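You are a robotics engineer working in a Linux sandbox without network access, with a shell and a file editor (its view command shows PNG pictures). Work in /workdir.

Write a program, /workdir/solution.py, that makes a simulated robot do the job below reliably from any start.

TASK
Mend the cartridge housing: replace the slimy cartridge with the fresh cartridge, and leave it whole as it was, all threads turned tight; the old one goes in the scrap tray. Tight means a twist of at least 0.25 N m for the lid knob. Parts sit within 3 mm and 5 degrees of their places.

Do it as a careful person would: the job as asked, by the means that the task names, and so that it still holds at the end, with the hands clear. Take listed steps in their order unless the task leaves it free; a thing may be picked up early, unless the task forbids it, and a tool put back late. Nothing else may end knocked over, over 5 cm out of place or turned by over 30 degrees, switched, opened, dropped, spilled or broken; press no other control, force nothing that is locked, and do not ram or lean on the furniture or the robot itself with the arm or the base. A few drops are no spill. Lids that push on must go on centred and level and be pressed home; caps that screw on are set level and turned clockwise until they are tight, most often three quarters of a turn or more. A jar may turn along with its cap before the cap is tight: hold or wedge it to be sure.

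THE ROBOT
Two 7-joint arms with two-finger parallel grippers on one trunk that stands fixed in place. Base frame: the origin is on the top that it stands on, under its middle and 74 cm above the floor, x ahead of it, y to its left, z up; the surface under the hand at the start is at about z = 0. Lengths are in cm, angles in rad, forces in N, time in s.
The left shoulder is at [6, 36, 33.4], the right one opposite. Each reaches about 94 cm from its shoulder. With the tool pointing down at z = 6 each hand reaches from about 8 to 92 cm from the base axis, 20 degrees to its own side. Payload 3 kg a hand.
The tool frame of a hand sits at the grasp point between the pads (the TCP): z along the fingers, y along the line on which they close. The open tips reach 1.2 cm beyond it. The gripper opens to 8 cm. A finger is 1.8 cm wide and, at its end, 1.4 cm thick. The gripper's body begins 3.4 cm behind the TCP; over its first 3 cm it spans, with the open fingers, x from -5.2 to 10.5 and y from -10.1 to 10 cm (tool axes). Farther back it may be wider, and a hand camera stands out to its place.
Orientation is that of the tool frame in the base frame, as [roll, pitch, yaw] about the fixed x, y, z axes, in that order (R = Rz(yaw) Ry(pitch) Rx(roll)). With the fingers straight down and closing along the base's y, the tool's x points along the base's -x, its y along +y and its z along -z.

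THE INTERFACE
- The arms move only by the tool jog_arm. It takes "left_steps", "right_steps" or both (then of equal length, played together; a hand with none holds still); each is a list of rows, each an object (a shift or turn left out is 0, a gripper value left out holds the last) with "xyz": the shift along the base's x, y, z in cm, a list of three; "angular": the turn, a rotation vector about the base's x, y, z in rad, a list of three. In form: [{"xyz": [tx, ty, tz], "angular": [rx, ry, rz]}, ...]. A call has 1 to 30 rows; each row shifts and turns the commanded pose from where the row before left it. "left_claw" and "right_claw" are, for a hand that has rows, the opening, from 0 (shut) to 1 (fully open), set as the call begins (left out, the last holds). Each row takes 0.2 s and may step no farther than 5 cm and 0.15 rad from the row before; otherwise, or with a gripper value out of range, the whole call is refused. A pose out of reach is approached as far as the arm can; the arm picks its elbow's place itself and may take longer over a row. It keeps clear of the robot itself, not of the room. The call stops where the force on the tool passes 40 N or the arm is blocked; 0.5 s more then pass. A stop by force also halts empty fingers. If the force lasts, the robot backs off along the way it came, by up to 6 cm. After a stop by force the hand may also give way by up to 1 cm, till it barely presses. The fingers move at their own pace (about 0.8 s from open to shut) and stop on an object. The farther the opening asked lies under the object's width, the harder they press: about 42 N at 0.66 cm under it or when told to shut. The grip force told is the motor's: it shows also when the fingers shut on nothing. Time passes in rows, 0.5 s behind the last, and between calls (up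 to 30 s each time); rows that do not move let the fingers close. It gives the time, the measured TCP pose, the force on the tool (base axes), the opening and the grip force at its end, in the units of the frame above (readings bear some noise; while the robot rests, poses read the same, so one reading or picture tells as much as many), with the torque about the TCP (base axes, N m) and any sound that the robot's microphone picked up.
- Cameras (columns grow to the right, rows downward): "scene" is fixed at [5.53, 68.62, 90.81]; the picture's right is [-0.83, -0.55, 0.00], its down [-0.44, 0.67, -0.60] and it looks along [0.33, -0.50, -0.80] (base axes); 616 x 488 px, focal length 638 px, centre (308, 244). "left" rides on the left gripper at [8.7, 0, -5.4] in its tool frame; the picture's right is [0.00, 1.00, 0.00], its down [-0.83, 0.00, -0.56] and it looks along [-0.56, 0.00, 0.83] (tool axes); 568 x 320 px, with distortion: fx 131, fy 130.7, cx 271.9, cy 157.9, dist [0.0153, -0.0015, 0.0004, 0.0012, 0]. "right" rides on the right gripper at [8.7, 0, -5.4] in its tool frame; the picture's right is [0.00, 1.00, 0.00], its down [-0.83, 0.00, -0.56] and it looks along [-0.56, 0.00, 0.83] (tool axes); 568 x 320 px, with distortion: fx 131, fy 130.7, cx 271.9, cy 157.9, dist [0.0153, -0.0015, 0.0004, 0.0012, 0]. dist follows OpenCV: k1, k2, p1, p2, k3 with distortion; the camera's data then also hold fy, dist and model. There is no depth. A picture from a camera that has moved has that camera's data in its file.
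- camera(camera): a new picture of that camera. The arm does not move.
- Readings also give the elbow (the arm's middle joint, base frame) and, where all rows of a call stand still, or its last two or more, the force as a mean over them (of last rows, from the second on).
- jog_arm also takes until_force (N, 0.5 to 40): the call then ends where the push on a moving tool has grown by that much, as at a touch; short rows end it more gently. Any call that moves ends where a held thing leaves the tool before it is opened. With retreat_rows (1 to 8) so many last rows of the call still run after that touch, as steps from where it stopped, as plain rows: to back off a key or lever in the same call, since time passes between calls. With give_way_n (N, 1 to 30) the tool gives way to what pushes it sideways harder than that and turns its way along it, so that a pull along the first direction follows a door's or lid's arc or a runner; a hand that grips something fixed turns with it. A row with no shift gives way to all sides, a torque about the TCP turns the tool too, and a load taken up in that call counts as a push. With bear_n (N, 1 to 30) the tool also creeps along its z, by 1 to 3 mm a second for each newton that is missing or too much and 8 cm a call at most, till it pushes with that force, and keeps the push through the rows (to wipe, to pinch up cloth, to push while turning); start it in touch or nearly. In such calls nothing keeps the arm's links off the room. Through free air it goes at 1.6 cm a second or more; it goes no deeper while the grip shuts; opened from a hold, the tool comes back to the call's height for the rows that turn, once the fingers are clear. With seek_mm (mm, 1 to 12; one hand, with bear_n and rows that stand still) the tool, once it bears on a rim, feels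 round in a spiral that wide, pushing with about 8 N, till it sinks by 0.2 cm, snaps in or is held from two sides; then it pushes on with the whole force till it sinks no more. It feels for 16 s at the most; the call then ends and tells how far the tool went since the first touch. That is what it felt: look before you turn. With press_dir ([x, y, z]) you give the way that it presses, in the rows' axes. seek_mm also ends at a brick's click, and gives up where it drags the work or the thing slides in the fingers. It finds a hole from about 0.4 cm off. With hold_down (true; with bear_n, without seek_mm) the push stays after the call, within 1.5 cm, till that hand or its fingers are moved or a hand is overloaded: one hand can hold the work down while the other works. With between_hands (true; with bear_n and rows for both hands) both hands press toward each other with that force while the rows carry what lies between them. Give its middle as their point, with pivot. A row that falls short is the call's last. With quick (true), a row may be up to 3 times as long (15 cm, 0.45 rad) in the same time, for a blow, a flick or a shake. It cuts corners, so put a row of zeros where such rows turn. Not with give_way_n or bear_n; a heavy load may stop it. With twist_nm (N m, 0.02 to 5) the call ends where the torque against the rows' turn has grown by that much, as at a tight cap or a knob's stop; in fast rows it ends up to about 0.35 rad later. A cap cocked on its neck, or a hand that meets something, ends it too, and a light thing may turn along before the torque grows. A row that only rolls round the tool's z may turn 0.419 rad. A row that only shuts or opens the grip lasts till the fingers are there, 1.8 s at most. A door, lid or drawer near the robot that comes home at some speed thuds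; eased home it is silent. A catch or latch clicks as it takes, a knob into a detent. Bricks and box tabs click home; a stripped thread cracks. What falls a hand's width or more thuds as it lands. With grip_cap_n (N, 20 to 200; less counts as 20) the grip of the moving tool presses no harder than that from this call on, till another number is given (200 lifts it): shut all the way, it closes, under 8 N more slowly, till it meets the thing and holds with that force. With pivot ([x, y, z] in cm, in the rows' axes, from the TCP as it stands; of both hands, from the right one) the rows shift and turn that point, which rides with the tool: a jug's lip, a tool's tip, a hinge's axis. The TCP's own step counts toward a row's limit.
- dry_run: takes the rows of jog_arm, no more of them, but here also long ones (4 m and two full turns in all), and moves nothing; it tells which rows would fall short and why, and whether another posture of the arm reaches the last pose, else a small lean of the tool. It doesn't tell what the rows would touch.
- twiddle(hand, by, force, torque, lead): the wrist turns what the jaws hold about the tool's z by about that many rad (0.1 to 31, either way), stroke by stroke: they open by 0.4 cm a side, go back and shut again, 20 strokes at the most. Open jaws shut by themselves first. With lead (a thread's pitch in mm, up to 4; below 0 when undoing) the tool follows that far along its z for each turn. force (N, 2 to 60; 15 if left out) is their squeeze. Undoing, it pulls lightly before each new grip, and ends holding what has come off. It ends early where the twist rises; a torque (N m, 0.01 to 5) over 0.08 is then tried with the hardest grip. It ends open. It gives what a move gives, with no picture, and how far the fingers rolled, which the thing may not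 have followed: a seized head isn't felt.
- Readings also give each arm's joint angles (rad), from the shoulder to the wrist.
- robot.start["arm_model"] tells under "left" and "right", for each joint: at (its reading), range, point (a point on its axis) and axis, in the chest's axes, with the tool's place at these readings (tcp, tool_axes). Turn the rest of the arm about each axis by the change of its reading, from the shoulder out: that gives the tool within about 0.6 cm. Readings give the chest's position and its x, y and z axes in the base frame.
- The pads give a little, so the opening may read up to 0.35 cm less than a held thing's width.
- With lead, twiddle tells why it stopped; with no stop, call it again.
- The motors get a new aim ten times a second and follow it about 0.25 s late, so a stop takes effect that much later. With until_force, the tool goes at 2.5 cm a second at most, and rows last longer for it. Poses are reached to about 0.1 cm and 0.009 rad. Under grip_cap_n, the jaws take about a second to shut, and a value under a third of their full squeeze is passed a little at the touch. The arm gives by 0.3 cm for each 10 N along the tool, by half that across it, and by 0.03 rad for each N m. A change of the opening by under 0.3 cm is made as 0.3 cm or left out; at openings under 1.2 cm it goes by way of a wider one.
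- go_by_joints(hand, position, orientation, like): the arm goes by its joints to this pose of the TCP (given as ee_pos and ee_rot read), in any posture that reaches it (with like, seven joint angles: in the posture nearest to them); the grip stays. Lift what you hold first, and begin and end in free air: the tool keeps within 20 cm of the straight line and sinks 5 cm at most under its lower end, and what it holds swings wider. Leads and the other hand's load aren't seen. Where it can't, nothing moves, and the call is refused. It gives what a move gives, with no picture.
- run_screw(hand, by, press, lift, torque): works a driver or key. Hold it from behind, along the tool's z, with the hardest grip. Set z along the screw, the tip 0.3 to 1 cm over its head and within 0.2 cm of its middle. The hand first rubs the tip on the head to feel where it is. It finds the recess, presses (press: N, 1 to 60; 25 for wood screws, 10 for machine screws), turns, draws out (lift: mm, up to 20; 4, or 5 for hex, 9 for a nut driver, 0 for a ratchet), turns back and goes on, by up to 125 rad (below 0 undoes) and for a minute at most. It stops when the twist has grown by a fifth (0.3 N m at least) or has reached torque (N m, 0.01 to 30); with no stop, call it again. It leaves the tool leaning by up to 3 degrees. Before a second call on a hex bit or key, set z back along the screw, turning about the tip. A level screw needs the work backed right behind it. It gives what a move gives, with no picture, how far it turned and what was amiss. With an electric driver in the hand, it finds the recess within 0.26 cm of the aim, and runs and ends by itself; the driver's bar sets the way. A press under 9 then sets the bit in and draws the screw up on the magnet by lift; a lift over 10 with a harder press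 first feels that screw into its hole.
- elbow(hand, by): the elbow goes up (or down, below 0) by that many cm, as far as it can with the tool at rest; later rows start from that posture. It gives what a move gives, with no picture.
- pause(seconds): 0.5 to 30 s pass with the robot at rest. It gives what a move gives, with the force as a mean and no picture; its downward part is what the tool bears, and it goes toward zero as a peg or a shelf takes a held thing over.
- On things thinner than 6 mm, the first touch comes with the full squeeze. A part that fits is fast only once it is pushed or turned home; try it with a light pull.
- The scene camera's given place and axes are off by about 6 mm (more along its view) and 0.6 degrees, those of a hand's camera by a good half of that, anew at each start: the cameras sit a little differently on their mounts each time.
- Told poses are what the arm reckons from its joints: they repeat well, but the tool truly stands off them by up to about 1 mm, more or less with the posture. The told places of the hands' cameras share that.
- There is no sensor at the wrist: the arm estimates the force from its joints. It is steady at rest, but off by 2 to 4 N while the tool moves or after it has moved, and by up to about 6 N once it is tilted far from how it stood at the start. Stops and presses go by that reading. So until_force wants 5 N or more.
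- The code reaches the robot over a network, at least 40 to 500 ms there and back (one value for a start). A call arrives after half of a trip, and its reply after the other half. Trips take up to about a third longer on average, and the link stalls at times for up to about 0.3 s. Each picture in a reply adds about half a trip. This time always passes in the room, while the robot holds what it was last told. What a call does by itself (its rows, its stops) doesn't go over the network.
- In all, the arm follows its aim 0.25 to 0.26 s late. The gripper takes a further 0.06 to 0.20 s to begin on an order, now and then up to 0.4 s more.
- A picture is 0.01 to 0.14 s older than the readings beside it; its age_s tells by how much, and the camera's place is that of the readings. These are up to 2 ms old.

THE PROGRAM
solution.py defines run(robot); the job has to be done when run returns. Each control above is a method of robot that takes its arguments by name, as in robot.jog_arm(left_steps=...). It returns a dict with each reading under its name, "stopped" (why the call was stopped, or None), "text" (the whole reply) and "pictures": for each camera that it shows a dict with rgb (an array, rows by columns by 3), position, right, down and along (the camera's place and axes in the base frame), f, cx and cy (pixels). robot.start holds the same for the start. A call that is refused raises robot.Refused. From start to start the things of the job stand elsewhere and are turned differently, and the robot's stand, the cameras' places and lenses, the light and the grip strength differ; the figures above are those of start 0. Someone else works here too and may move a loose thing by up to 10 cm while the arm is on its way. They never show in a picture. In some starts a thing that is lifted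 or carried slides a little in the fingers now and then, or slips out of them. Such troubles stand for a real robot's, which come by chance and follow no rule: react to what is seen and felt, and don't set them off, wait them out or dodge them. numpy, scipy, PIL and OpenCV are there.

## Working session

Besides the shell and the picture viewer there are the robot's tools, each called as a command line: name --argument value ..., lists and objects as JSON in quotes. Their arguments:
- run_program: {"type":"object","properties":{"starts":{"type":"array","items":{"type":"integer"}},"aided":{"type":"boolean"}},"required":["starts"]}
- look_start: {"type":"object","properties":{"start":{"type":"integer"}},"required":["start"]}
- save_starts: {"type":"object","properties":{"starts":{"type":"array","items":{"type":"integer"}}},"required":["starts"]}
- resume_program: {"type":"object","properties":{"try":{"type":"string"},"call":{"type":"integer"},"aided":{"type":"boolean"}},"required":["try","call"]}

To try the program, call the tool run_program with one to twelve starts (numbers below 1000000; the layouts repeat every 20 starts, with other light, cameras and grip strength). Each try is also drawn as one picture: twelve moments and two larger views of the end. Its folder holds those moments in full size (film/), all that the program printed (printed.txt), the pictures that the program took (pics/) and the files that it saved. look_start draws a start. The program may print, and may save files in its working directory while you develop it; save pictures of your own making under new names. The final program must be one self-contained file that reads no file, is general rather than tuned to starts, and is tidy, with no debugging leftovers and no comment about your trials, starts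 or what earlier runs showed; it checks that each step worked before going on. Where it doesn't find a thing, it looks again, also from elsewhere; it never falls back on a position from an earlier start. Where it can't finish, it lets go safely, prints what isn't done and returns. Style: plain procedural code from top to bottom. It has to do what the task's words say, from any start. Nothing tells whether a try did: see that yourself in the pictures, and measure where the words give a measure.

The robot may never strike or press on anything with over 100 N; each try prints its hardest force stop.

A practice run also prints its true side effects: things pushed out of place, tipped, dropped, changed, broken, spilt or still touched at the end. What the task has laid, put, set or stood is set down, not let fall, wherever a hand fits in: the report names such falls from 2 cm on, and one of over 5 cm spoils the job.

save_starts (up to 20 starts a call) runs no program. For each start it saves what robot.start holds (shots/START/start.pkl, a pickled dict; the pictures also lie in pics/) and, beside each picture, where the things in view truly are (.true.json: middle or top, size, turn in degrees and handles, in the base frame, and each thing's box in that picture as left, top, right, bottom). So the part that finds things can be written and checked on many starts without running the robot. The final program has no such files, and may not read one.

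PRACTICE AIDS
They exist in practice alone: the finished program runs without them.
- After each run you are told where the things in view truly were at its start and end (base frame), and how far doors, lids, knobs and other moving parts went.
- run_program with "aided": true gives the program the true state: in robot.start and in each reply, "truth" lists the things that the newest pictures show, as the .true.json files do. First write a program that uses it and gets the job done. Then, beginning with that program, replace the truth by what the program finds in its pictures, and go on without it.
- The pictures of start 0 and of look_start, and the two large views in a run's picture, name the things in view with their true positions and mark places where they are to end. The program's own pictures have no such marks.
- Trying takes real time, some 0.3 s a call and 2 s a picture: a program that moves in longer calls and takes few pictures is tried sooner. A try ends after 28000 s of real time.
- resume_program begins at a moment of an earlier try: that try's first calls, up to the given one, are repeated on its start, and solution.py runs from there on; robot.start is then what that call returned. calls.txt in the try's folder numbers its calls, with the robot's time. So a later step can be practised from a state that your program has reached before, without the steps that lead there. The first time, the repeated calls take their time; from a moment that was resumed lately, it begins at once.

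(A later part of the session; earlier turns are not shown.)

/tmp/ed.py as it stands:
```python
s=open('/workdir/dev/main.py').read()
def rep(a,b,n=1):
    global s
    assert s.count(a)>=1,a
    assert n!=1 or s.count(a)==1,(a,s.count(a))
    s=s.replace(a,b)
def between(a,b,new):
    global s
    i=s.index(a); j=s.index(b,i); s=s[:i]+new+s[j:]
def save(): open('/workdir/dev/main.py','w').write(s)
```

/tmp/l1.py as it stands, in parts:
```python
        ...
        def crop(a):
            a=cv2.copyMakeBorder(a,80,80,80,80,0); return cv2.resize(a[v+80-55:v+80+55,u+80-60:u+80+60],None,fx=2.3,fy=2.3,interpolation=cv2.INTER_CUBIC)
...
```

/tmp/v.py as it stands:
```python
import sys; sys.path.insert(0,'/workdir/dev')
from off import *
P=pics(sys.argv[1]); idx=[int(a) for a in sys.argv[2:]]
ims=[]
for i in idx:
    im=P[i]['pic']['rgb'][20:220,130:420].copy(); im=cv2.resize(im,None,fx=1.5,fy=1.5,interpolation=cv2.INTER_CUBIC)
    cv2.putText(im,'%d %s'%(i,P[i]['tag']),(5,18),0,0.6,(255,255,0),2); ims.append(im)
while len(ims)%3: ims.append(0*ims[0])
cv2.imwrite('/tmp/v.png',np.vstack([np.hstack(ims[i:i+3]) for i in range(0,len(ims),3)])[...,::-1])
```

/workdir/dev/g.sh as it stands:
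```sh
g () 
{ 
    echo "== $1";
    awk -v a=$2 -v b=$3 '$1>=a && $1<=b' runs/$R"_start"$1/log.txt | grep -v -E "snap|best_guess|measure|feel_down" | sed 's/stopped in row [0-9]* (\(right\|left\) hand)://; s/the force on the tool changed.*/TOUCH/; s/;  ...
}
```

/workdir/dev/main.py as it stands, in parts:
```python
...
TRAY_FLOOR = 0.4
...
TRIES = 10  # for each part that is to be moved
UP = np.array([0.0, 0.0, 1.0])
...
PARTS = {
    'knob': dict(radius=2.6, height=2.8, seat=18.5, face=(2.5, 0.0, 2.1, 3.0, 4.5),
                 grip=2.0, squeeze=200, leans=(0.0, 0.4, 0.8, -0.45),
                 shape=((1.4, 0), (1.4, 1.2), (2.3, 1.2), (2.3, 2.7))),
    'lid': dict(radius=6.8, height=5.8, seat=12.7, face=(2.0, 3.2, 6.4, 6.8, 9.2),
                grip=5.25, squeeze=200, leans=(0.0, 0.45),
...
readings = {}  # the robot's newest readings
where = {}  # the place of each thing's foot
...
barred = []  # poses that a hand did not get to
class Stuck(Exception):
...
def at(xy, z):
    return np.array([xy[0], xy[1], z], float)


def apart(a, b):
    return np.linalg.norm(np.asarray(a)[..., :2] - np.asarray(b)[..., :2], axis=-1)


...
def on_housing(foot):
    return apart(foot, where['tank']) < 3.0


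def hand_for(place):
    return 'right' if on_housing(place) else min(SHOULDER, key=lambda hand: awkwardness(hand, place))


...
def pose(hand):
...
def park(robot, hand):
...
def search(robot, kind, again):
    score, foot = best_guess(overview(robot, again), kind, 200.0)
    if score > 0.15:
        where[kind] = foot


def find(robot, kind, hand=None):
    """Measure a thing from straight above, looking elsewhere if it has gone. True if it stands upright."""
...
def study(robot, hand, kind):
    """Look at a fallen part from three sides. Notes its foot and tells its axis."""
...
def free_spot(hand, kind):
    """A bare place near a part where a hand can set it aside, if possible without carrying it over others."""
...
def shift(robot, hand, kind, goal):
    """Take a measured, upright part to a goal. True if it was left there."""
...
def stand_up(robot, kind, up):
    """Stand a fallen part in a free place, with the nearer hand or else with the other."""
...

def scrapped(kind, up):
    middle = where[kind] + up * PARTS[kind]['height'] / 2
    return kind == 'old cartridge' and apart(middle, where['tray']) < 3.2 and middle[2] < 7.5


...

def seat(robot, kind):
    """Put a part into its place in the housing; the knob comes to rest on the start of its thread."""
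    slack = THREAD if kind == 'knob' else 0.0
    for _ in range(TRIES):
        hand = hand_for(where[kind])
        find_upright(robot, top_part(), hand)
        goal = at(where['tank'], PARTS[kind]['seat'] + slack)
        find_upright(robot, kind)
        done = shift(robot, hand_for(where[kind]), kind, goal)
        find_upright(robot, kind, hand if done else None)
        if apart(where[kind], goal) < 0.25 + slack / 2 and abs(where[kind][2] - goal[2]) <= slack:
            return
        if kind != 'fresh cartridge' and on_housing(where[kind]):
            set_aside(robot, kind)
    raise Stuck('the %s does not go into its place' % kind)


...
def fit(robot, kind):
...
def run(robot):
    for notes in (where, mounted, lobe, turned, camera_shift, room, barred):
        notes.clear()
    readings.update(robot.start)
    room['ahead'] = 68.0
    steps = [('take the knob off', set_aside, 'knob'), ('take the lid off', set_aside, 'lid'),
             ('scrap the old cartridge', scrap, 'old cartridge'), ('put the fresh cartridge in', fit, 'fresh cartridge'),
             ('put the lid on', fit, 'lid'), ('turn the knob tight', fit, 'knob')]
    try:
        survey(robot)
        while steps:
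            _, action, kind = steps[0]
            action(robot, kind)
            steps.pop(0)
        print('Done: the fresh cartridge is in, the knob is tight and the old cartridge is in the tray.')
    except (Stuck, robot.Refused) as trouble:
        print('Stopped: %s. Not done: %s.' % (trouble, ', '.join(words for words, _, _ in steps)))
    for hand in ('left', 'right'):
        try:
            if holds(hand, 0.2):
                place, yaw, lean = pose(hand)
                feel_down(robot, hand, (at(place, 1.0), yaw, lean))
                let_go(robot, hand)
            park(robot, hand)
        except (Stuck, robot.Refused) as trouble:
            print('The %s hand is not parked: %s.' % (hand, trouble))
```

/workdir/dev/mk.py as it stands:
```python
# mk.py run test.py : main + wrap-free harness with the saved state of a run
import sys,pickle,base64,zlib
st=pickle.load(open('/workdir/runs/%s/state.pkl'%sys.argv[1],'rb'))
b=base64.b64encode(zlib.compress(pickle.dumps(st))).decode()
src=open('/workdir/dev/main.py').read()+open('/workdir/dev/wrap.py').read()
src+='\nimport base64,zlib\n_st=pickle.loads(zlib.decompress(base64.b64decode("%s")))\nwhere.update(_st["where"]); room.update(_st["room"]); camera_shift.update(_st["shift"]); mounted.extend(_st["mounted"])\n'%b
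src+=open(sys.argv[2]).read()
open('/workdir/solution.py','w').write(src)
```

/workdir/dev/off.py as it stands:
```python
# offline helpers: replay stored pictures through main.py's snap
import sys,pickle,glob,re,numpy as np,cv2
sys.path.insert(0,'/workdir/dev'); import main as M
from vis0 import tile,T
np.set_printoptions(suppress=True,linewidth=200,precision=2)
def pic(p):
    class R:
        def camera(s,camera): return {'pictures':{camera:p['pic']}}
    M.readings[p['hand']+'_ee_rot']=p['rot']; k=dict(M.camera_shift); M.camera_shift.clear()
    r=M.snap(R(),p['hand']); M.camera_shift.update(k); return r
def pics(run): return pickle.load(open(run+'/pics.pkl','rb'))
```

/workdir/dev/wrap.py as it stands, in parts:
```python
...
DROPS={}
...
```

run_program --starts '[236,230,238,239,234,229,225,227,231,232,224,256]'

```text
start 236: the program ran to its end; ended at 669 s after 199 calls; force stops 0; side effects: none; picture: runs/053_start236/film.png
truly, at the start (base frame, cm): housing lid middle [20.0, 0.0, 15.6], turned -90.0 degrees; lid knob middle [20.0, 0.0, 19.9], turned -90.0 degrees; scrap top [20.8, 29.6, 0.4], turned -89.0 degrees; leaflet middle [50.0, 22.5, 13.3], turned -96.0 degrees
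truly, at the end (base frame, cm): housing lid middle [19.9, -0.1, 15.6], turned -90.0 degrees; lid knob middle [20.0, -0.1, 19.9], turned -146.0 degrees; slimy cartridge middle [20.8, 29.7, 6.7], turned -90.0 degrees; scrap top [20.8, 29.6, 0.4], turned -89.0 degrees
t195 set_down knob failed, holds False, at [30.85, -8.78, 23.56], 14.1 from the housing
Done: the fresh cartridge is in, the knob is tight and the old cartridge is in the tray.
end t669

start 230: the program ran to its end; ended at 671 s after 205 calls; force stops 0; side effects: none; picture: runs/053_start230/film.png
truly, at the start (base frame, cm): fresh cartridge middle [38.6, -23.7, 6.3], turned 85.0 degrees; housing lid middle [25.0, -5.0, 15.6], turned -90.0 degrees; lid knob middle [25.0, -5.0, 19.9], turned -90.0 degrees; scrap top [24.7, 22.2, 0.4], turned -112.0 degrees; leaflet middle [47.9, 34.0, 13.3], turned -89.0 degrees
truly, at the end (base frame, cm): housing lid middle [25.0, -5.0, 15.6], turned -90.0 degrees; lid knob middle [25.0, -5.0, 19.9], turned -130.0 degrees; slimy cartridge middle [24.9, 22.3, 6.7], turned -90.0 degrees
Done: the fresh cartridge is in, the knob is tight and the old cartridge is in the tray.
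end t671

start 238: the program ran to its end; ended at 671 s after 191 calls; force stops 0; side effects: none; picture: runs/053_start238/film.png
truly, at the start (base frame, cm): fresh cartridge middle [24.0, -28.5, 6.3], turned -33.0 degrees; housing lid middle [25.0, -5.0, 15.6], turned -90.0 degrees; lid knob middle [25.0, -5.0, 19.9], turned -90.0 degrees; scrap top [29.2, 21.5, 0.4], turned -85.0 degrees; leaflet middle [54.1, 24.1, 13.3], turned -79.0 degrees; scrap tray middle [29.2, 21.5, 1.5], turned -85.0 degrees
truly, at the end (base frame, cm): housing lid middle [24.9, -5.0, 15.6], turned -88.0 degrees; lid knob middle [25.0, -5.0, 19.9], turned -173.0 degrees; slimy cartridge middle [29.3, 21.6, 6.7], turned -105.0 degrees; scrap top [29.2, 21.5, 0.4], turned -85.0 degrees
Done: the fresh cartridge is in, the knob is tight and the old cartridge is in the tray.
end t670

start 239: the program ran to its end; ended at 733 s after 208 calls; force stops 0; side effects: none; picture: runs/053_start239/film.png
truly, at the start (base frame, cm): fresh cartridge middle [37.0, -20.5, 6.3], turned 164.0 degrees; housing lid middle [25.0, 0.0, 15.6], turned -90.0 degrees; lid knob middle [25.0, 0.0, 19.9], turned -90.0 degrees; scrap top [23.0, 27.3, 0.4], turned -73.0 degrees; leaflet middle [50.8, 20.3, 13.3], turned -103.0 degrees
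truly, at the end (base frame, cm): housing lid middle [24.9, 0.0, 15.6], turned -90.0 degrees; lid knob middle [25.0, 0.0, 19.9], turned 53.0 degrees; slimy cartridge middle [23.2, 27.3, 6.7], turned -90.0 degrees; scrap top [23.0, 27.3, 0.4], turned -73.0 degrees
t213 set_down knob failed, holds False, at [44.7, -10.0, 4.04], 22.2 from the housing
t391 set_down fresh cartridge failed, holds False, at [37.11, -20.51, 28.0], 23.9 from the housing
Done: the fresh cartridge is in, the knob is tight and the old cartridge is in the tray.
end t733

start 234: the program ran to its end; ended at 629 s after 190 calls; force stops 0; side effects: none; picture: runs/053_start234/film.png
truly, at the start (base frame, cm): fresh cartridge middle [19.3, -27.0, 6.3], turned -59.0 degrees; housing lid middle [30.0, -5.0, 15.6], turned -90.0 degrees; lid knob middle [30.0, -5.0, 19.9], turned -90.0 degrees; scrap top [26.7, 19.6, 0.4], turned -110.0 degrees; leaflet middle [60.3, 19.3, 13.3], turned -83.0 degrees
truly, at the end (base frame, cm): fresh cartridge middle [30.0, -5.1, 8.3], turned -59.0 degrees; housing lid middle [30.1, -5.1, 15.6], turned -90.0 degrees; lid knob middle [30.0, -5.0, 19.9], turned -133.0 degrees; slimy cartridge middle [26.9, 19.4, 6.7], turned -90.0 degrees; scrap top [26.7, 19.6, 0.4], turned -110.0 degrees
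Done: the fresh cartridge is in, the knob is tight and the old cartridge is in the tray.
end t629

start 229: the program ran to its end; ended at 645 s after 190 calls; force stops 0; side effects: none; picture: runs/053_start229/film.png
truly, at the start (base frame, cm): fresh cartridge middle [24.5, -37.9, 6.3], turned 1.0 degrees; housing lid middle [25.0, -10.0, 15.6], turned -90.0 degrees; lid knob middle [25.0, -10.0, 19.9], turned -90.0 degrees; scrap top [20.0, 11.5, 0.4], turned -95.0 degrees; leaflet middle [45.7, 22.6, 13.3], turned -87.0 degrees
truly, at the end (base frame, cm): housing lid middle [24.8, -10.1, 15.6], turned -90.0 degrees; lid knob middle [24.9, -10.0, 19.9], turned 159.0 degrees; slimy cartridge middle [20.0, 11.6, 6.7], turned -90.0 degrees; scrap top [20.0, 11.5, 0.4], turned -95.0 degrees
Done: the fresh cartridge is in, the knob is tight and the old cartridge is in the tray.
end t645

start 225: the program ran to its end; ended at 912 s after 333 calls; force stops 0; side effects: none; picture: runs/053_start225/film.png
truly, at the start (base frame, cm): fresh cartridge middle [34.5, -32.9, 6.3], turned -110.0 degrees; housing lid middle [25.0, -10.0, 15.6], turned -90.0 degrees; lid knob middle [25.0, -10.0, 19.9], turned -90.0 degrees; scrap top [25.0, 19.9, 0.4], turned -92.0 degrees; leaflet middle [52.4, 25.3, 13.3], turned -101.0 degrees
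truly, at the end (base frame, cm): fresh cartridge middle [25.1, -10.0, 8.3], turned -67.0 degrees; housing lid middle [24.9, -10.0, 15.6], turned -90.0 degrees; lid knob middle [25.0, -10.0, 19.9], turned -65.0 degrees; slimy cartridge middle [25.1, 19.9, 6.7], turned -120.0 degrees
t187 set_down knob failed, holds False, at [42.53, -23.17, 23.57], 22.0 from the housing
t244 study knob tilt 52 true None
t456 set_down fresh cartridge failed, holds False, at [26.13, -12.92, 33.68], 3.1 from the housing
t486 study fresh cartridge tilt 90 true None
t542 set_down fresh cartridge failed, holds True, at [29.65, -38.74, 4.85], 29.1 from the housing
t552 stopped in row 1 (left hand): the arm was blocked; the commanded pose is now the measured one
t552 set_down fresh cartridge failed, holds True, at [29.62, -38.76, 4.84], 29.1 from the housing
Done: the fresh cartridge is in, the knob is tight and the old cartridge is in the tray.
end t912

start 227: the program ran to its end; ended at 651 s after 187 calls; force stops 0; side effects: none; picture: runs/053_start227/film.png
truly, at the start (base frame, cm): fresh cartridge middle [33.3, -26.4, 6.3], turned -5.0 degrees; housing lid middle [35.0, -5.0, 15.6], turned -90.0 degrees; lid knob middle [35.0, -5.0, 19.9], turned -90.0 degrees; scrap top [30.5, 22.1, 0.4], turned -82.0 degrees; leaflet middle [65.6, 21.1, 13.3], turned -96.0 degrees
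truly, at the end (base frame, cm): fresh cartridge middle [35.0, -5.1, 8.3], turned -5.0 degrees; housing lid middle [35.0, -5.0, 15.6], turned -90.0 degrees; lid knob middle [35.0, -5.0, 19.9], turned -145.0 degrees; slimy cartridge middle [30.6, 21.9, 6.7], turned -90.0 degrees; scrap top [30.5, 22.1, 0.4], turned -82.0 degrees
Done: the fresh cartridge is in, the knob is tight and the old cartridge is in the tray.
end t651

start 231: the program ran to its end; ended at 629 s after 185 calls; force stops 0; side effects: none; picture: runs/053_start231/film.png
truly, at the start (base frame, cm): fresh cartridge middle [26.9, -27.2, 6.3], turned 101.0 degrees; housing lid middle [25.0, 0.0, 15.6], turned -90.0 degrees; lid knob middle [25.0, 0.0, 19.9], turned -90.0 degrees; scrap top [25.6, 30.0, 0.4], turned -119.0 degrees; leaflet middle [50.4, 23.3, 13.3], turned -92.0 degrees
truly, at the end (base frame, cm): housing lid middle [24.9, 0.0, 15.6], turned -90.0 degrees; lid knob middle [25.0, 0.0, 19.9], turned -67.0 degrees; slimy cartridge middle [25.6, 30.0, 6.7], turned -135.0 degrees; scrap top [25.6, 30.0, 0.4], turned -119.0 degrees
Done: the fresh cartridge is in, the knob is tight and the old cartridge is in the tray.
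end t629

start 232: the program ran to its end; ended at 663 s after 189 calls; force stops 0; side effects: none; picture: runs/053_start232/film.png
truly, at the start (base frame, cm): fresh cartridge middle [12.7, -21.2, 6.3], turned -110.0 degrees; housing lid middle [30.0, -5.0, 15.6], turned -90.0 degrees; lid knob middle [30.0, -5.0, 19.9], turned -90.0 degrees; scrap top [26.7, 21.2, 0.4], turned -116.0 degrees; leaflet middle [59.1, 18.6, 13.3], turned -90.0 degrees
truly, at the end (base frame, cm): fresh cartridge middle [30.0, -4.9, 8.3], turned -106.0 degrees; housing lid middle [30.0, -4.9, 15.6], turned -90.0 degrees; lid knob middle [30.0, -5.0, 19.9], turned -134.0 degrees; slimy cartridge middle [26.7, 21.1, 6.7], turned -90.0 degrees; scrap top [26.7, 21.2, 0.4], turned -116.0 degrees
Done: the fresh cartridge is in, the knob is tight and the old cartridge is in the tray.
end t663

start 224: the program ran to its end; ended at 1112 s after 419 calls; force stops 0; side effects: none; picture: runs/053_start224/film.png
truly, at the start (base frame, cm): fresh cartridge middle [13.4, -12.9, 6.3], turned 24.0 degrees; housing lid middle [30.0, 5.0, 15.6], turned -90.0 degrees; lid knob middle [30.0, 5.0, 19.9], turned -90.0 degrees; scrap top [29.7, 32.2, 0.4], turned -66.0 degrees; leaflet middle [53.7, 21.5, 13.3], turned -96.0 degrees; scrap tray middle [29.7, 32.2, 1.5], turned -66.0 degrees; housing tank middle [30.0, 5.0, 9.9], turned -90.0 degrees
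truly, at the end (base frame, cm): fresh cartridge middle [13.6, -13.4, 6.3], turned 25.0 degrees; housing lid middle [30.1, 5.1, 15.6], turned -91.0 degrees; lid knob middle [16.4, -6.1, 1.4], turned -68.0 degrees; scrap top [29.7, 32.2, 0.4], turned -66.0 degrees
t186 set_down knob failed, holds False, at [37.96, -15.49, 16.15], 22.0 from the housing
t244 study knob tilt 170 true None
t363 study knob tilt 178 true None
t472 study knob tilt 178 true None
t584 study knob tilt 178 true None
t692 study knob tilt 179 true None
t803 study knob tilt 179 true None
t878 stopped in row 28 (left hand): the arm was blocked (arm near the robot's body); the commanded pose i
t933 study knob tilt 179 true None
t1046 study knob tilt 178 true None
Stopped: the knob does not stand upright. Not done: take the knob off, take the lid off, scrap the old cartridge, put the fresh cartridge in, put the lid on, turn the knob tight.
end t1112

start 256: the program ran to its end; ended at 643 s after 191 calls; force stops 0; side effects: none; picture: runs/053_start256/film.png
truly, at the start (base frame, cm): fresh cartridge middle [24.6, -24.4, 6.3], turned -40.0 degrees; housing lid middle [20.0, 0.0, 15.6], turned -90.0 degrees; lid knob middle [20.0, 0.0, 19.9], turned -90.0 degrees; scrap top [20.8, 29.6, 0.4], turned -89.0 degrees; leaflet middle [50.0, 22.5, 13.3], turned -96.0 degrees
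truly, at the end (base frame, cm): housing lid middle [20.0, 0.0, 15.6], turned -90.0 degrees; lid knob middle [19.9, -0.1, 19.9], turned -58.0 degrees; slimy cartridge middle [20.9, 29.5, 6.7], turned -90.0 degrees; scrap top [20.8, 29.6, 0.4], turned -89.0 degrees
Done: the fresh cartridge is in, the knob is tight and the old cartridge is in the tray.
end t643
```

```bash
cd /workdir; . dev/g.sh; R=053; g 224 180 480 | grep -v -E "ELBOW|> find|> surround|> pick|None -?[0-9.]+ ->|  move |lie_of|> study" | cut -c1-230 | head -44; grep -E "snap" runs/053_start224/log.txt | awk '$1>186 && $1<370{printf "%s:%s ",$3,$1}'
```

```text
== 224
 190.6  shift -> False 
 211.4  find -> False where [16.5, -6.5, 0.0]
 231.5    unreachable ([9.49, -16.75, 20.02],3.14,0.71) right hand would fall short: row 8, 9 (row 8: the arm would meet the robot's body; short by 1.3 cm and 0.262 rad; no clear posture reaches the last pose from here; it does wi
 231.5    unreachable ([12.38, -18.22, 20.02],3.40,0.71) right hand would fall short: row 7, 8, 9 (row 7: the arm would meet the robot's body; short by 0.7 cm and 0.157 rad; no clear posture reaches the last pose from here; it doe
 231.5    unreachable ([7.07, -14.59, 20.02],2.88,0.71) right hand would fall short: row 7, 8 (row 7: the arm would meet the robot's body; short by 3.5 cm and 0.541 rad; another posture of the arm reaches the last pose)
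   ...4
 243.5  study -> [-0.07, -0.15, -0.99] foot [16.51, -6.2, 3.09] tilt 170
 243.5  > stand_up  knob [-0.07, -0.15, -0.99]
 243.5     best_way  right  knob 1.04  -> (([11.2, 4.7, 30.0],1.05,0.72),([16.46, -6.31, 30.0],4.31,-0.30),([16.46, -6.31, 1.8],4.31,-0.30),([16.46, -6.31, 23.8],4.31,-0.30)) 
 276.6    surround -> False at ([16.56, -6.46, 4.93],4.31,-0.30) j56 [-0.005, 0.506] gap 7.19 F [-0.9, 0.3, 1.4]  TOUCH
 278.2   pick -> False at ([16.65, -6.23, 9.96],4.31,-0.30) j56 [0.026, 0.672] gap 7.19 F [-1.1, 0.1, -1.1]  
 289.4      unreachable ([16.35, -6.19, 23.8],-1.45,-0.45) left hand would fall short: row 3, 4 (row 3: joint 2, 4 at its end (1 is at the shoulder); short by 13.2 cm and 0.279 rad; another posture of the arm reaches the last pose
 289.4     best_way  left  knob -0.92  -> (([27.99, 62.01, 44.95],0.00,-0.00),([16.42, -6.41, 22.7],-1.98,-0.15),([16.42, -6.41, 1.8],-1.98,-0.15),([16.42, -6.41, 23.8],-1.98,-0.15)) 
 305.7    surround -> False at ([16.48, -6.49, 5.55],-1.98,-0.15) j56 [-0.276, 0.087] gap 7.21 F [-2.4, 0.8, 1.8]  TOUCH
 307.4   pick -> False at ([16.48, -6.38, 10.53],-1.98,-0.15) j56 [-0.061, 0.22] gap 7.21 F [-0.1, -0.5, 0.5]  
 307.4  stand_up -> None 
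 333.8  find -> False where [16.25, -6.25, 0.0]
 351.6    unreachable ([9.24, -16.5, 20.02],3.14,0.71) right hand would fall short: row 8, 9 (row 8: the arm would meet the robot's body; short by 1.4 cm and 0.262 rad; no clear posture reaches the last pose from here; it does wit
 351.6    unreachable ([12.13, -17.97, 20.02],3.40,0.71) right hand would fall short: row 7, 8, 9 (row 7: the arm would meet the robot's body; short by 0.6 cm and 0.14 rad; no clear posture reaches the last pose from here; it does
 351.6    unreachable ([15.3, -18.64, 20.02],3.67,0.71) right hand would fall short: row 7, 8, 9 (row 7: the arm would meet the robot's body; short by 1.4 cm and 0.401 rad; no clear posture reaches the last pose from here; it does
   ...4
 363.4  study -> [0.04, -0.01, -1.0] foot [16.39, -6.14, 2.85] tilt 178
 363.4  > stand_up  knob [0.04, -0.01, -1.0]
 363.4     best_way  right  knob 1.04  -> (([10.82, 5.04, 30.0],1.05,0.71),([16.32, -5.76, 30.0],1.94,0.60),([16.32, -5.76, 1.8],1.94,0.60),([16.32, -5.76, 23.8],1.94,0.60)) 
 388.9    surround -> False at ([16.29, -5.75, 11.12],1.94,0.60) j56 [-0.452, 1.031] gap 7.19 F [-1.6, 1.9, 3.4]  TOUCH
 390.6   pick -> False at ([16.19, -5.42, 16.15],1.94,0.60) j56 [-0.262, 1.119] gap 7.19 F [-2.6, -0.7, 2.8]  
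 397.9      unreachable ([16.36, -5.85, 23.8],-1.20,-0.45) left hand would fall short: row 3, 4, 5, 6 (row 3: joint 2, 4 at its end (1 is at the shoulder); short by 13.9 cm and 0.244 rad; another posture of the arm reaches the las
 397.9      unreachable ([16.44, -5.83, 23.8],-1.46,-0.45) left hand would fall short: row 3, 4 (row 3: joint 2, 4 at its end (1 is at the shoulder); short by 12.9 cm and 0.279 rad; another posture of the arm reaches the last pose
 397.9      unreachable ([16.32, -5.76, 23.8],-1.20,-0.60) left hand would fall short: row 3, 4, 5, 6 (row 3: joint 2, 4 at its end (1 is at the shoulder); short by 16.8 cm and 0.297 rad; another posture of the arm reaches the las
 397.9     best_way  left  knob -0.92  -> (([27.99, 62.12, 44.97],-0.00,-0.00),([16.51, -6.05, 22.7],-1.99,-0.15),([16.51, -6.05, 1.8],-1.99,-0.15),([16.51, -6.05, 23.8],-1.99,-0.15)) 
 414.7    surround -> False at ([16.51, -6.01, 5.45],-1.99,-0.15) j56 [-0.337, 0.077] gap 7.21 F [-0.9, 1.2, 2.2]  TOUCH
 416.4   pick -> False at ([16.51, -5.88, 10.45],-1.99,-0.15) j56 [-0.099, 0.211] gap 7.21 F [-2.0, 1.3, -0.1]  
 416.4  stand_up -> None 
 442.7  find -> False where [16.25, -6.25, 0.0]
 460.6    unreachable ([9.24, -16.5, 20.02],3.14,0.71) right hand would fall short: row 8, 9 (row 8: the arm would meet the robot's body; short by 1.4 cm and 0.262 rad; no clear posture reaches the last pose from here; it does wit
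 460.6    unreachable ([12.13, -17.97, 20.02],3.40,0.71) right hand would fall short: row 7, 8, 9 (row 7: the arm would meet the robot's body; short by 0.6 cm and 0.14 rad; no clear posture reaches the last pose from here; it does
 460.6    unreachable ([15.3, -18.64, 20.02],3.67,0.71) right hand would fall short: row 7, 8, 9 (row 7: the arm would meet the robot's body; short by 1.4 cm and 0.401 rad; no clear posture reaches the last pose from here; it does
   ...4
 472.4  study -> [0.02, -0.02, -1.0] foot [16.44, -6.14, 2.79] tilt 178
 472.4  > stand_up  knob [0.02, -0.02, -1.0]
 472.4     best_way  right  knob 1.04  -> (([10.81, 4.96, 30.0],1.05,0.72),([16.6, -6.02, 30.0],0.90,0.30),([16.6, -6.02, 1.8],0.90,0.30),([16.6, -6.02, 23.8],0.90,0.30)) 
6:200.5 7:207.4 8:211.4 9:222.2 10:231.5 11:243.5 12:325.7 13:329.7 14:333.8 15:342.3 16:351.6 17:363.4 
```

```bash
cd /workdir; python3 /tmp/v.py runs/053_start224 6 8 9; python3 - <<'E'
from PIL import Image
a=Image.open('/tmp/v.png'); b=Image.open('/workdir/runs/053_start224/film.png').crop((0,600,1280,1000))
o=Image.new('RGB',(1305,700)); o.paste(a,(0,0)); o.paste(b,(0,300)); o.save('/tmp/v.png')
E
```

```text
(no output)
```

View /tmp/v.png

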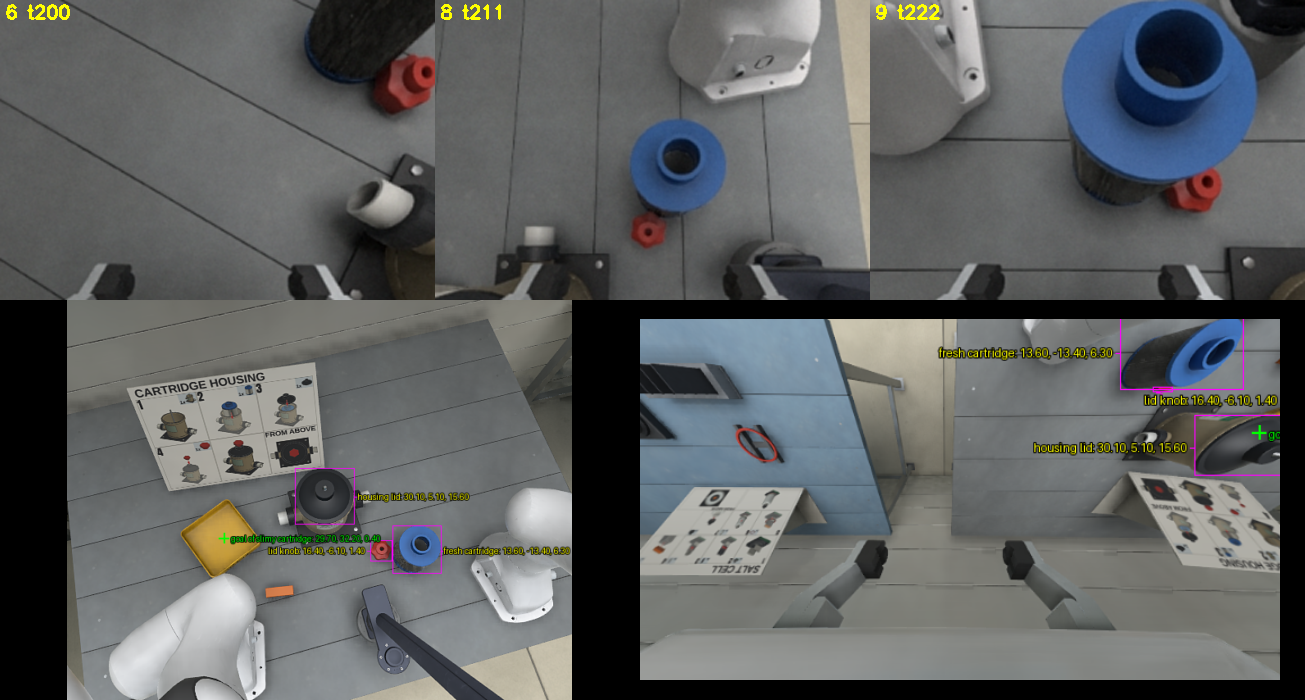

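```bash
cd /workdir; cat > /tmp/e.py <<'E'
exec(open('/tmp/ed.py').read())
between('def scrapped(kind, up):','def seat(robot, kind):','''def is_aside(kind, up):
    clear = apart(where[kind], where['tank']) > PARTS[kind]['radius'] + 9.0
    return clear and (where[kind][2] < 0.2 or up is not UP)


def is_scrapped(kind, up):
    middle = where[kind] + up * PARTS[kind]['height'] / 2
    return apart(middle, where['tray']) < 3.2 and middle[2] < 7.5


def find_upright(robot, kind, hand=None, enough=lambda kind, up: False):
    """Measure a thing and stand it up if it has fallen over. True if it lies well enough as it is."""
    for attempt in range(8):
        if find(robot, kind, hand):
            return enough(kind, UP)
        if 'shape' in PARTS[kind] and kind not in mounted:
            up = study(robot, hand_for(where[kind]), kind)
            if up is None:
                search(robot, kind, attempt % 2)
            elif enough(kind, up):
                return True
            else:
                stand_up(robot, kind, up)
    raise Stuck('the %s does not stand upright' % kind)


# The steps of the job

def set_aside(robot, kind):
    for _ in range(TRIES):
        if find_upright(robot, kind, enough=is_aside):
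            return
        hand = hand_for(where[kind])
        shift(robot, hand, kind, free_spot(hand, kind))
    raise Stuck('the %s cannot be taken off' % kind)


def scrap(robot, kind):
    for _ in range(TRIES):
        find_upright(robot, 'tray')
        hand = hand_for(where['tray'] if on_housing(where[kind]) else where[kind])
        if find_upright(robot, kind, hand, is_scrapped):
            return
        if not shift(robot, hand, kind, where['tray'] + [0, 0, TRAY_FLOOR]):
            if find_upright(robot, kind, enough=is_scrapped):
                return
    raise Stuck('the %s cannot be put into the tray' % kind)


''')
rep('''('scrap the old cartridge', scrap, 'old cartridge'), ('put the fresh cartridge in', fit, 'fresh cartridge'),
''','''('scrap the old cartridge', scrap, 'old cartridge'),
             ('put the fresh cartridge in', fit, 'fresh cartridge'),
''')
save()
E
python3 /tmp/e.py; . dev/g.sh; R=053; g 225 484 600 | grep -v -E "ELBOW|> find|> surround|> pick|None -?[0-9.]+ ->|lie_of|> study" | cut -c1-250 | head -30; grep -E " 1(8[0-9]|9[01])\.[0-9] s" runs/053_start224/calls.txt | tr '\n' ';'
```

```text
== 225
 486.4   study -> [0.14, 0.99, -0.0] foot [27.94, -50.87, 4.75] tilt 90
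 486.4   > stand_up  fresh cartridge [0.14, 0.99, -0.0]
 486.4       unreachable ([29.69, -38.21, 26.75],1.43,0.90) right hand would fall short: row 3, 4 (row 3: the arm would meet the robot's body; short by 5.6 cm and 0.0 rad; another posture of the arm reaches the last pose)
 486.4       unreachable ([29.7, -38.11, 26.75],1.43,1.05) right hand would fall short: row 2 (row 2: the arm would meet the robot's body; short by 1.9 cm and 0.07 rad; another posture of the arm reaches the last pose)
 486.4       unreachable ([29.89, -38.16, 26.75],1.17,1.05) right hand would fall short: row 2 (row 2: the arm would meet the robot's body; short by 4.8 cm and 0.157 rad; another posture of the arm reaches the last pose)
   ...10
 486.4      best_way  right  fresh cartridge 1.31  -> (([21.42, -31.37, 20.25],1.31,0.72),([29.76, -38.45, 20.25],1.17,0.60),([29.76, -38.45, 4.75],1.17,0.60),([29.76, -38.45, 26.75],1.17,0.60)) 
 510.5       move  right (([29.76, -38.45, 4.75],1.17,0.60)) 1.00 -> False at ([29.75, -38.46, 8.9],1.17,0.60) j56 [-0.724, 0.73] gap 7.17 F [-1.3, 1.2, 1.7]  TOUCH
 511.7       move  right (([29.76, -38.45, 4.75],1.17,0.60)) 1.00 -> False at ([29.75, -38.47, 8.86],1.17,0.60) j56 [-0.728, 0.73] gap 7.17 F [-1.2, 1.7, 2.9]  TOUCH
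 511.7     surround -> False at ([29.75, -38.47, 8.86],1.17,0.60) j56 [-0.728, 0.73] gap 7.17 F [-1.2, 1.7, 2.9]  TOUCH
 513.5    pick -> False at ([29.89, -38.06, 13.83],1.16,0.60) j56 [-0.459, 0.871] gap 7.17 F [-1.7, 1.3, 0.5]  
 517.6      best_way  left  fresh cartridge -0.00  -> (([28.04, 62.07, 44.97],-0.00,-0.00),([29.66, -38.42, 30.0],-1.71,-0.60),([29.66, -38.42, 4.75],-1.71,-0.60),([29.66, -38.42, 26.75],-1.71,-0.60)) 
 539.3     surround -> True at ([29.63, -38.74, 4.84],-1.70,-0.60) j56 [-0.525, 0.159] gap 7.31 F [1.9, 0.0, 0.6]  
 542.5    pick -> True at ([29.65, -38.74, 4.85],-1.70,-0.60) j56 [-0.524, 0.157] gap 4.17 F [1.9, 0.0, 0.9]  
 542.5    free_spot left fresh cartridge -> [24.25, -37.5, 0.0] 
 542.5    > set_down  left fresh cartridge [24.25, -37.5, 0.0] -0.97
 542.5      unreachable ([24.13, -37.41, 12.36],-0.65,0.92) left hand would fall short: row 3, 4, 5, 6 (row 3: the arm would meet the other arm; short by 0.7 cm and 0.244 rad; no clear posture reaches the last pose from here)
 542.5      unreachable ([24.11, -37.44, 12.36],-0.39,0.92) left hand would fall short: row 3, 4, 5, 6 (row 3: the arm would meet the other arm; short by 1.2 cm and 0.436 rad; no clear posture reaches the last pose from here)
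 542.5      unreachable ([24.16, -37.38, 12.36],-0.92,0.92) left hand would fall short: row 3, 4, 5 (row 3: the arm is stretched; short by 1.0 cm and 0.297 rad; no clear posture reaches the last pose from here)
   ...20
 542.5     best_way  left  fresh cartridge -1.70  -> None 
 542.5    set_down -> False at ([29.65, -38.74, 4.85],-1.70,-0.60) j56 [-0.524, 0.157] gap 4.17 F [1.9, 0.0, 0.9]  
 542.5    free_spot left fresh cartridge -> [38.25, -34.75, 0.0] 
 542.5    > set_down  left fresh cartridge [38.25, -34.75, 0.0] -0.97
 542.5      unreachable ([38.27, -34.6, 12.36],-1.70,0.92) left hand would fall short: row 3, 4, 5 (row 3: the arm is stretched; short by 1.8 cm and 0.279 rad; no clear posture reaches the last pose from here)
 542.5      unreachable ([38.23, -34.6, 12.36],-1.44,0.92) left hand would fall short: row 3, 4, 5 (row 3: the arm is stretched; short by 1.8 cm and 0.279 rad; no clear posture reaches the last pose from here)
 542.5      unreachable ([38.19, -34.61, 12.36],-1.18,0.92) left hand would fall short: row 3, 4, 5 (row 3: the arm is stretched; short by 1.8 cm and 0.314 rad; no clear posture reaches the last pose from here)
   ...12
 542.5     best_way  left  fresh cartridge -1.70  -> (([29.65, -38.74, 19.95],-1.70,-0.60),([38.34, -34.87, 19.95],-4.06,0.92),([38.34, -34.87, 12.36],-4.06,0.92)) 
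35 183.0 s jog_arm;36 186.5 s jog_arm;37 188.9 s jog_arm;38 190.6 s jog_arm;39 191.0 s dry_run;
```

```bash
cd /workdir; sed -i 's/ or up is not UP)/ or up[2] < 0.99)/' dev/main.py; awk '$1>543 && $1<640' runs/053_start225/log.txt | grep -v -E "unreach|snap|best_guess|measure|> |feel_down" | sed 's/; the comm.*//' | cut -c1-230 | head -14; cat > /tmp/t1.py <<'E'
def _run(robot):
    readings.update(robot.start)
    where['knob']=at(pose('right')[0],0.0); barred.clear()
    set_aside(robot,'knob'); set_aside(robot,'lid'); scrap(robot,'old cartridge')
    for k in ('fresh cartridge','lid','knob'): fit(robot,k)
    park(robot,'right'); park(robot,'left'); print('Done')
E
python3 dev/mk.py 053_start224 /tmp/t1.py
```

```text
(no output)
```

resume_program --try "053_start224" --call 38

```text
start 224: the program ran to its end; ended at 903 s after 285 calls; force stops 0; side effects: none; picture: runs/054_start224/film.png
truly, at the start (base frame, cm): fresh cartridge middle [13.4, -12.9, 6.3], turned 24.0 degrees; housing lid middle [30.0, 5.0, 15.6], turned -90.0 degrees; lid knob middle [30.0, 5.0, 19.9], turned -90.0 degrees; scrap top [29.7, 32.2, 0.4], turned -66.0 degrees; leaflet middle [53.7, 21.5, 13.3], turned -96.0 degrees; scrap tray middle [29.7, 32.2, 1.5], turned -66.0 degrees; housing tank middle [30.0, 5.0, 9.9], turned -90.0 degrees
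truly, at the end (base frame, cm): housing lid middle [29.8, 4.8, 15.6], turned -97.0 degrees; lid knob middle [29.9, 4.8, 19.9], turned -80.0 degrees; slimy cartridge middle [30.0, 32.1, 6.7], turned -120.0 degrees; scrap top [29.7, 32.2, 0.4], turned -66.0 degrees
t456 study knob tilt 179 true None
t494 set_down knob failed, holds False, at [16.37, -6.21, 12.19], 17.5 from the housing
t550 study knob tilt 180 true None
t648 study knob tilt 88 true None
Done
end t903
```

```bash
cd /workdir; grep -E "measure pic knob|find ->|best_guess .* knob" runs/054_start224/log.txt | awk '$1<240 || ($1>400 && $1<440)' | cut -c1-150 | head -24; echo; sed -n '/^ *542.5 *best_way.*-4.06/,$p' runs/053_start225/log.txt | grep -v -E "unreach|snap|best_guess|measure|feel_down" | sed 's/; the comm.*//' | cut -c1-210 | head -12
```

```text
 200.5   best_guess (pic) knob 25.00 -> (0.93,[17.75, -6.75, 0.0]) 
 200.5   measure pic knob [17.75, -6.75, 0.0] -> None 
 207.4   best_guess (pic) knob 25.00 -> (1.00,[16.5, -6.5, 0.0]) 
 207.4   measure pic knob [16.5, -6.5, 0.0] -> ([16.34, -6.48, -0.69],0.37) 
 207.4  find -> True where [16.34, -6.48, 0.0]
 210.7  find -> True where [29.95, 4.94, 12.7]
 407.8   find -> True where [29.88, 4.89, 12.7]
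 410.2   find -> True where [29.88, 4.88, 12.7]
 415.7    best_guess (pic) knob 25.00 -> (1.00,[16.25, -6.25, 0.0]) 
 415.7    measure pic knob [16.25, -6.25, 0.0] -> ([16.35, -6.16, -1.09],0.37) 
 419.7    best_guess (pic) knob 25.00 -> (1.00,[16.25, -6.25, 0.0]) 
 419.7    measure pic knob [16.25, -6.25, 0.0] -> ([16.36, -6.18, -1.06],0.38) 
 423.8    best_guess (pic) knob 25.00 -> (1.00,[16.25, -6.25, 0.0]) 
 423.8    measure pic knob [16.25, -6.25, 0.0] -> ([16.36, -6.18, -1.04],0.37) 
 423.8   find -> False where [16.25, -6.25, 0.0]

 542.5     best_way  left  fresh cartridge -1.70  -> (([29.65, -38.74, 19.95],-1.70,-0.60),([38.34, -34.87, 19.95],-4.06,0.92),([38.34, -34.87, 12.36],-4.06,0.92)) 
 552.1    free_spot left fresh cartridge -> [40.0, -2.0, 0.0] 
 552.1    > set_down  left fresh cartridge [40.0, -2.0, 0.0] -0.97
 552.1     best_way  left  fresh cartridge -1.70  -> (([29.62, -38.76, 40.95],-1.70,-0.60),([39.91, -1.88, 40.95],-0.92,0.92),([39.91, -1.88, 12.36],-0.92,0.92)) 
 575.3       move  left (([39.91, -1.88, 11.36],-0.92,0.92)) 0.25 -> False at ([39.94, -1.97, 12.42],-0.92,0.92) j56 [-0.4, 1.855] gap 4.17 F [0.9, 1.0, -0.5] stopped in row 11 (left hand): the force on the too
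 576.7       move  left (([39.91, -1.88, 11.36],-0.92,0.92)) 0.25 -> False at ([39.88, -1.9, 12.4],-0.92,0.92) j56 [-0.396, 1.855] gap 4.17 F [0.6, -0.3, 0.8] stopped in row 3 (left hand): the force on the tool
 576.7     lower  left ([39.91, -1.88, 12.36],-0.92,0.92) -> 0.04 at ([39.88, -1.9, 12.4],-0.92,0.92) j56 [-0.396, 1.855] gap 4.17 F [0.6, -0.3, 0.8] stopped in row 3 (left hand): the force on the tool changed 
 576.7    set_down -> True at ([39.88, -1.9, 12.4],-0.92,0.92) j56 [-0.396, 1.855] gap 4.17 F [0.6, -0.3, 0.8] stopped in row 3 (left hand): the force on the tool changed by as much as was asked
 580.7   stand_up -> None 
 580.7   > find  fresh cartridge None
 580.7    best_way  left  None -0.92 -> (([40.26, -2.38, 29.74],-0.92,0.92),([41.51, -4.62, 29.74],-1.05,0.71),([41.51, -4.62, 19.72],-1.05,0.71)) 
 589.1   find -> True where [39.95, -2.04, 0.0]
```

```bash
cd /workdir; cat dev/drops.py; tail -5 dev/wrap.py | cut -c1-200; df -h /workdir | tail -1; du -sh runs
```

```text
# ---- drops
DROPS.update({('old cartridge',False):1,('fresh cartridge',True):1})
DROP_AT={'knob':(0.5,16),'lid':(1,14),'old cartridge':(2,12),'fresh cartridge':(2,12)}
    except Exception: print(traceback.format_exc()[-900:])
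    finally:
        pickle.dump(PICS,open('pics.pkl','wb')); pickle.dump({'where':where,'room':room,'shift':camera_shift,'mounted':mounted},open('state.pkl','wb'))

# ---- drops
/dev/vda        252G   11G   71G  14% /
6.5G	runs
```

```bash
cd /workdir; cp dev/main.py dev/main_v9.py; cat > dev/drops.py <<'E'

# ---- drops
DROPS.update({('knob',False):1,('lid',False):1,('lid',True):1,('knob',True):1})
DROP_AT={'knob':(1,16),'lid':(2,16),'old cartridge':(2,12),'fresh cartridge':(2,12)}
E
cat dev/main.py dev/wrap.py dev/drops.py > solution.py
```

```text
(no output)
```

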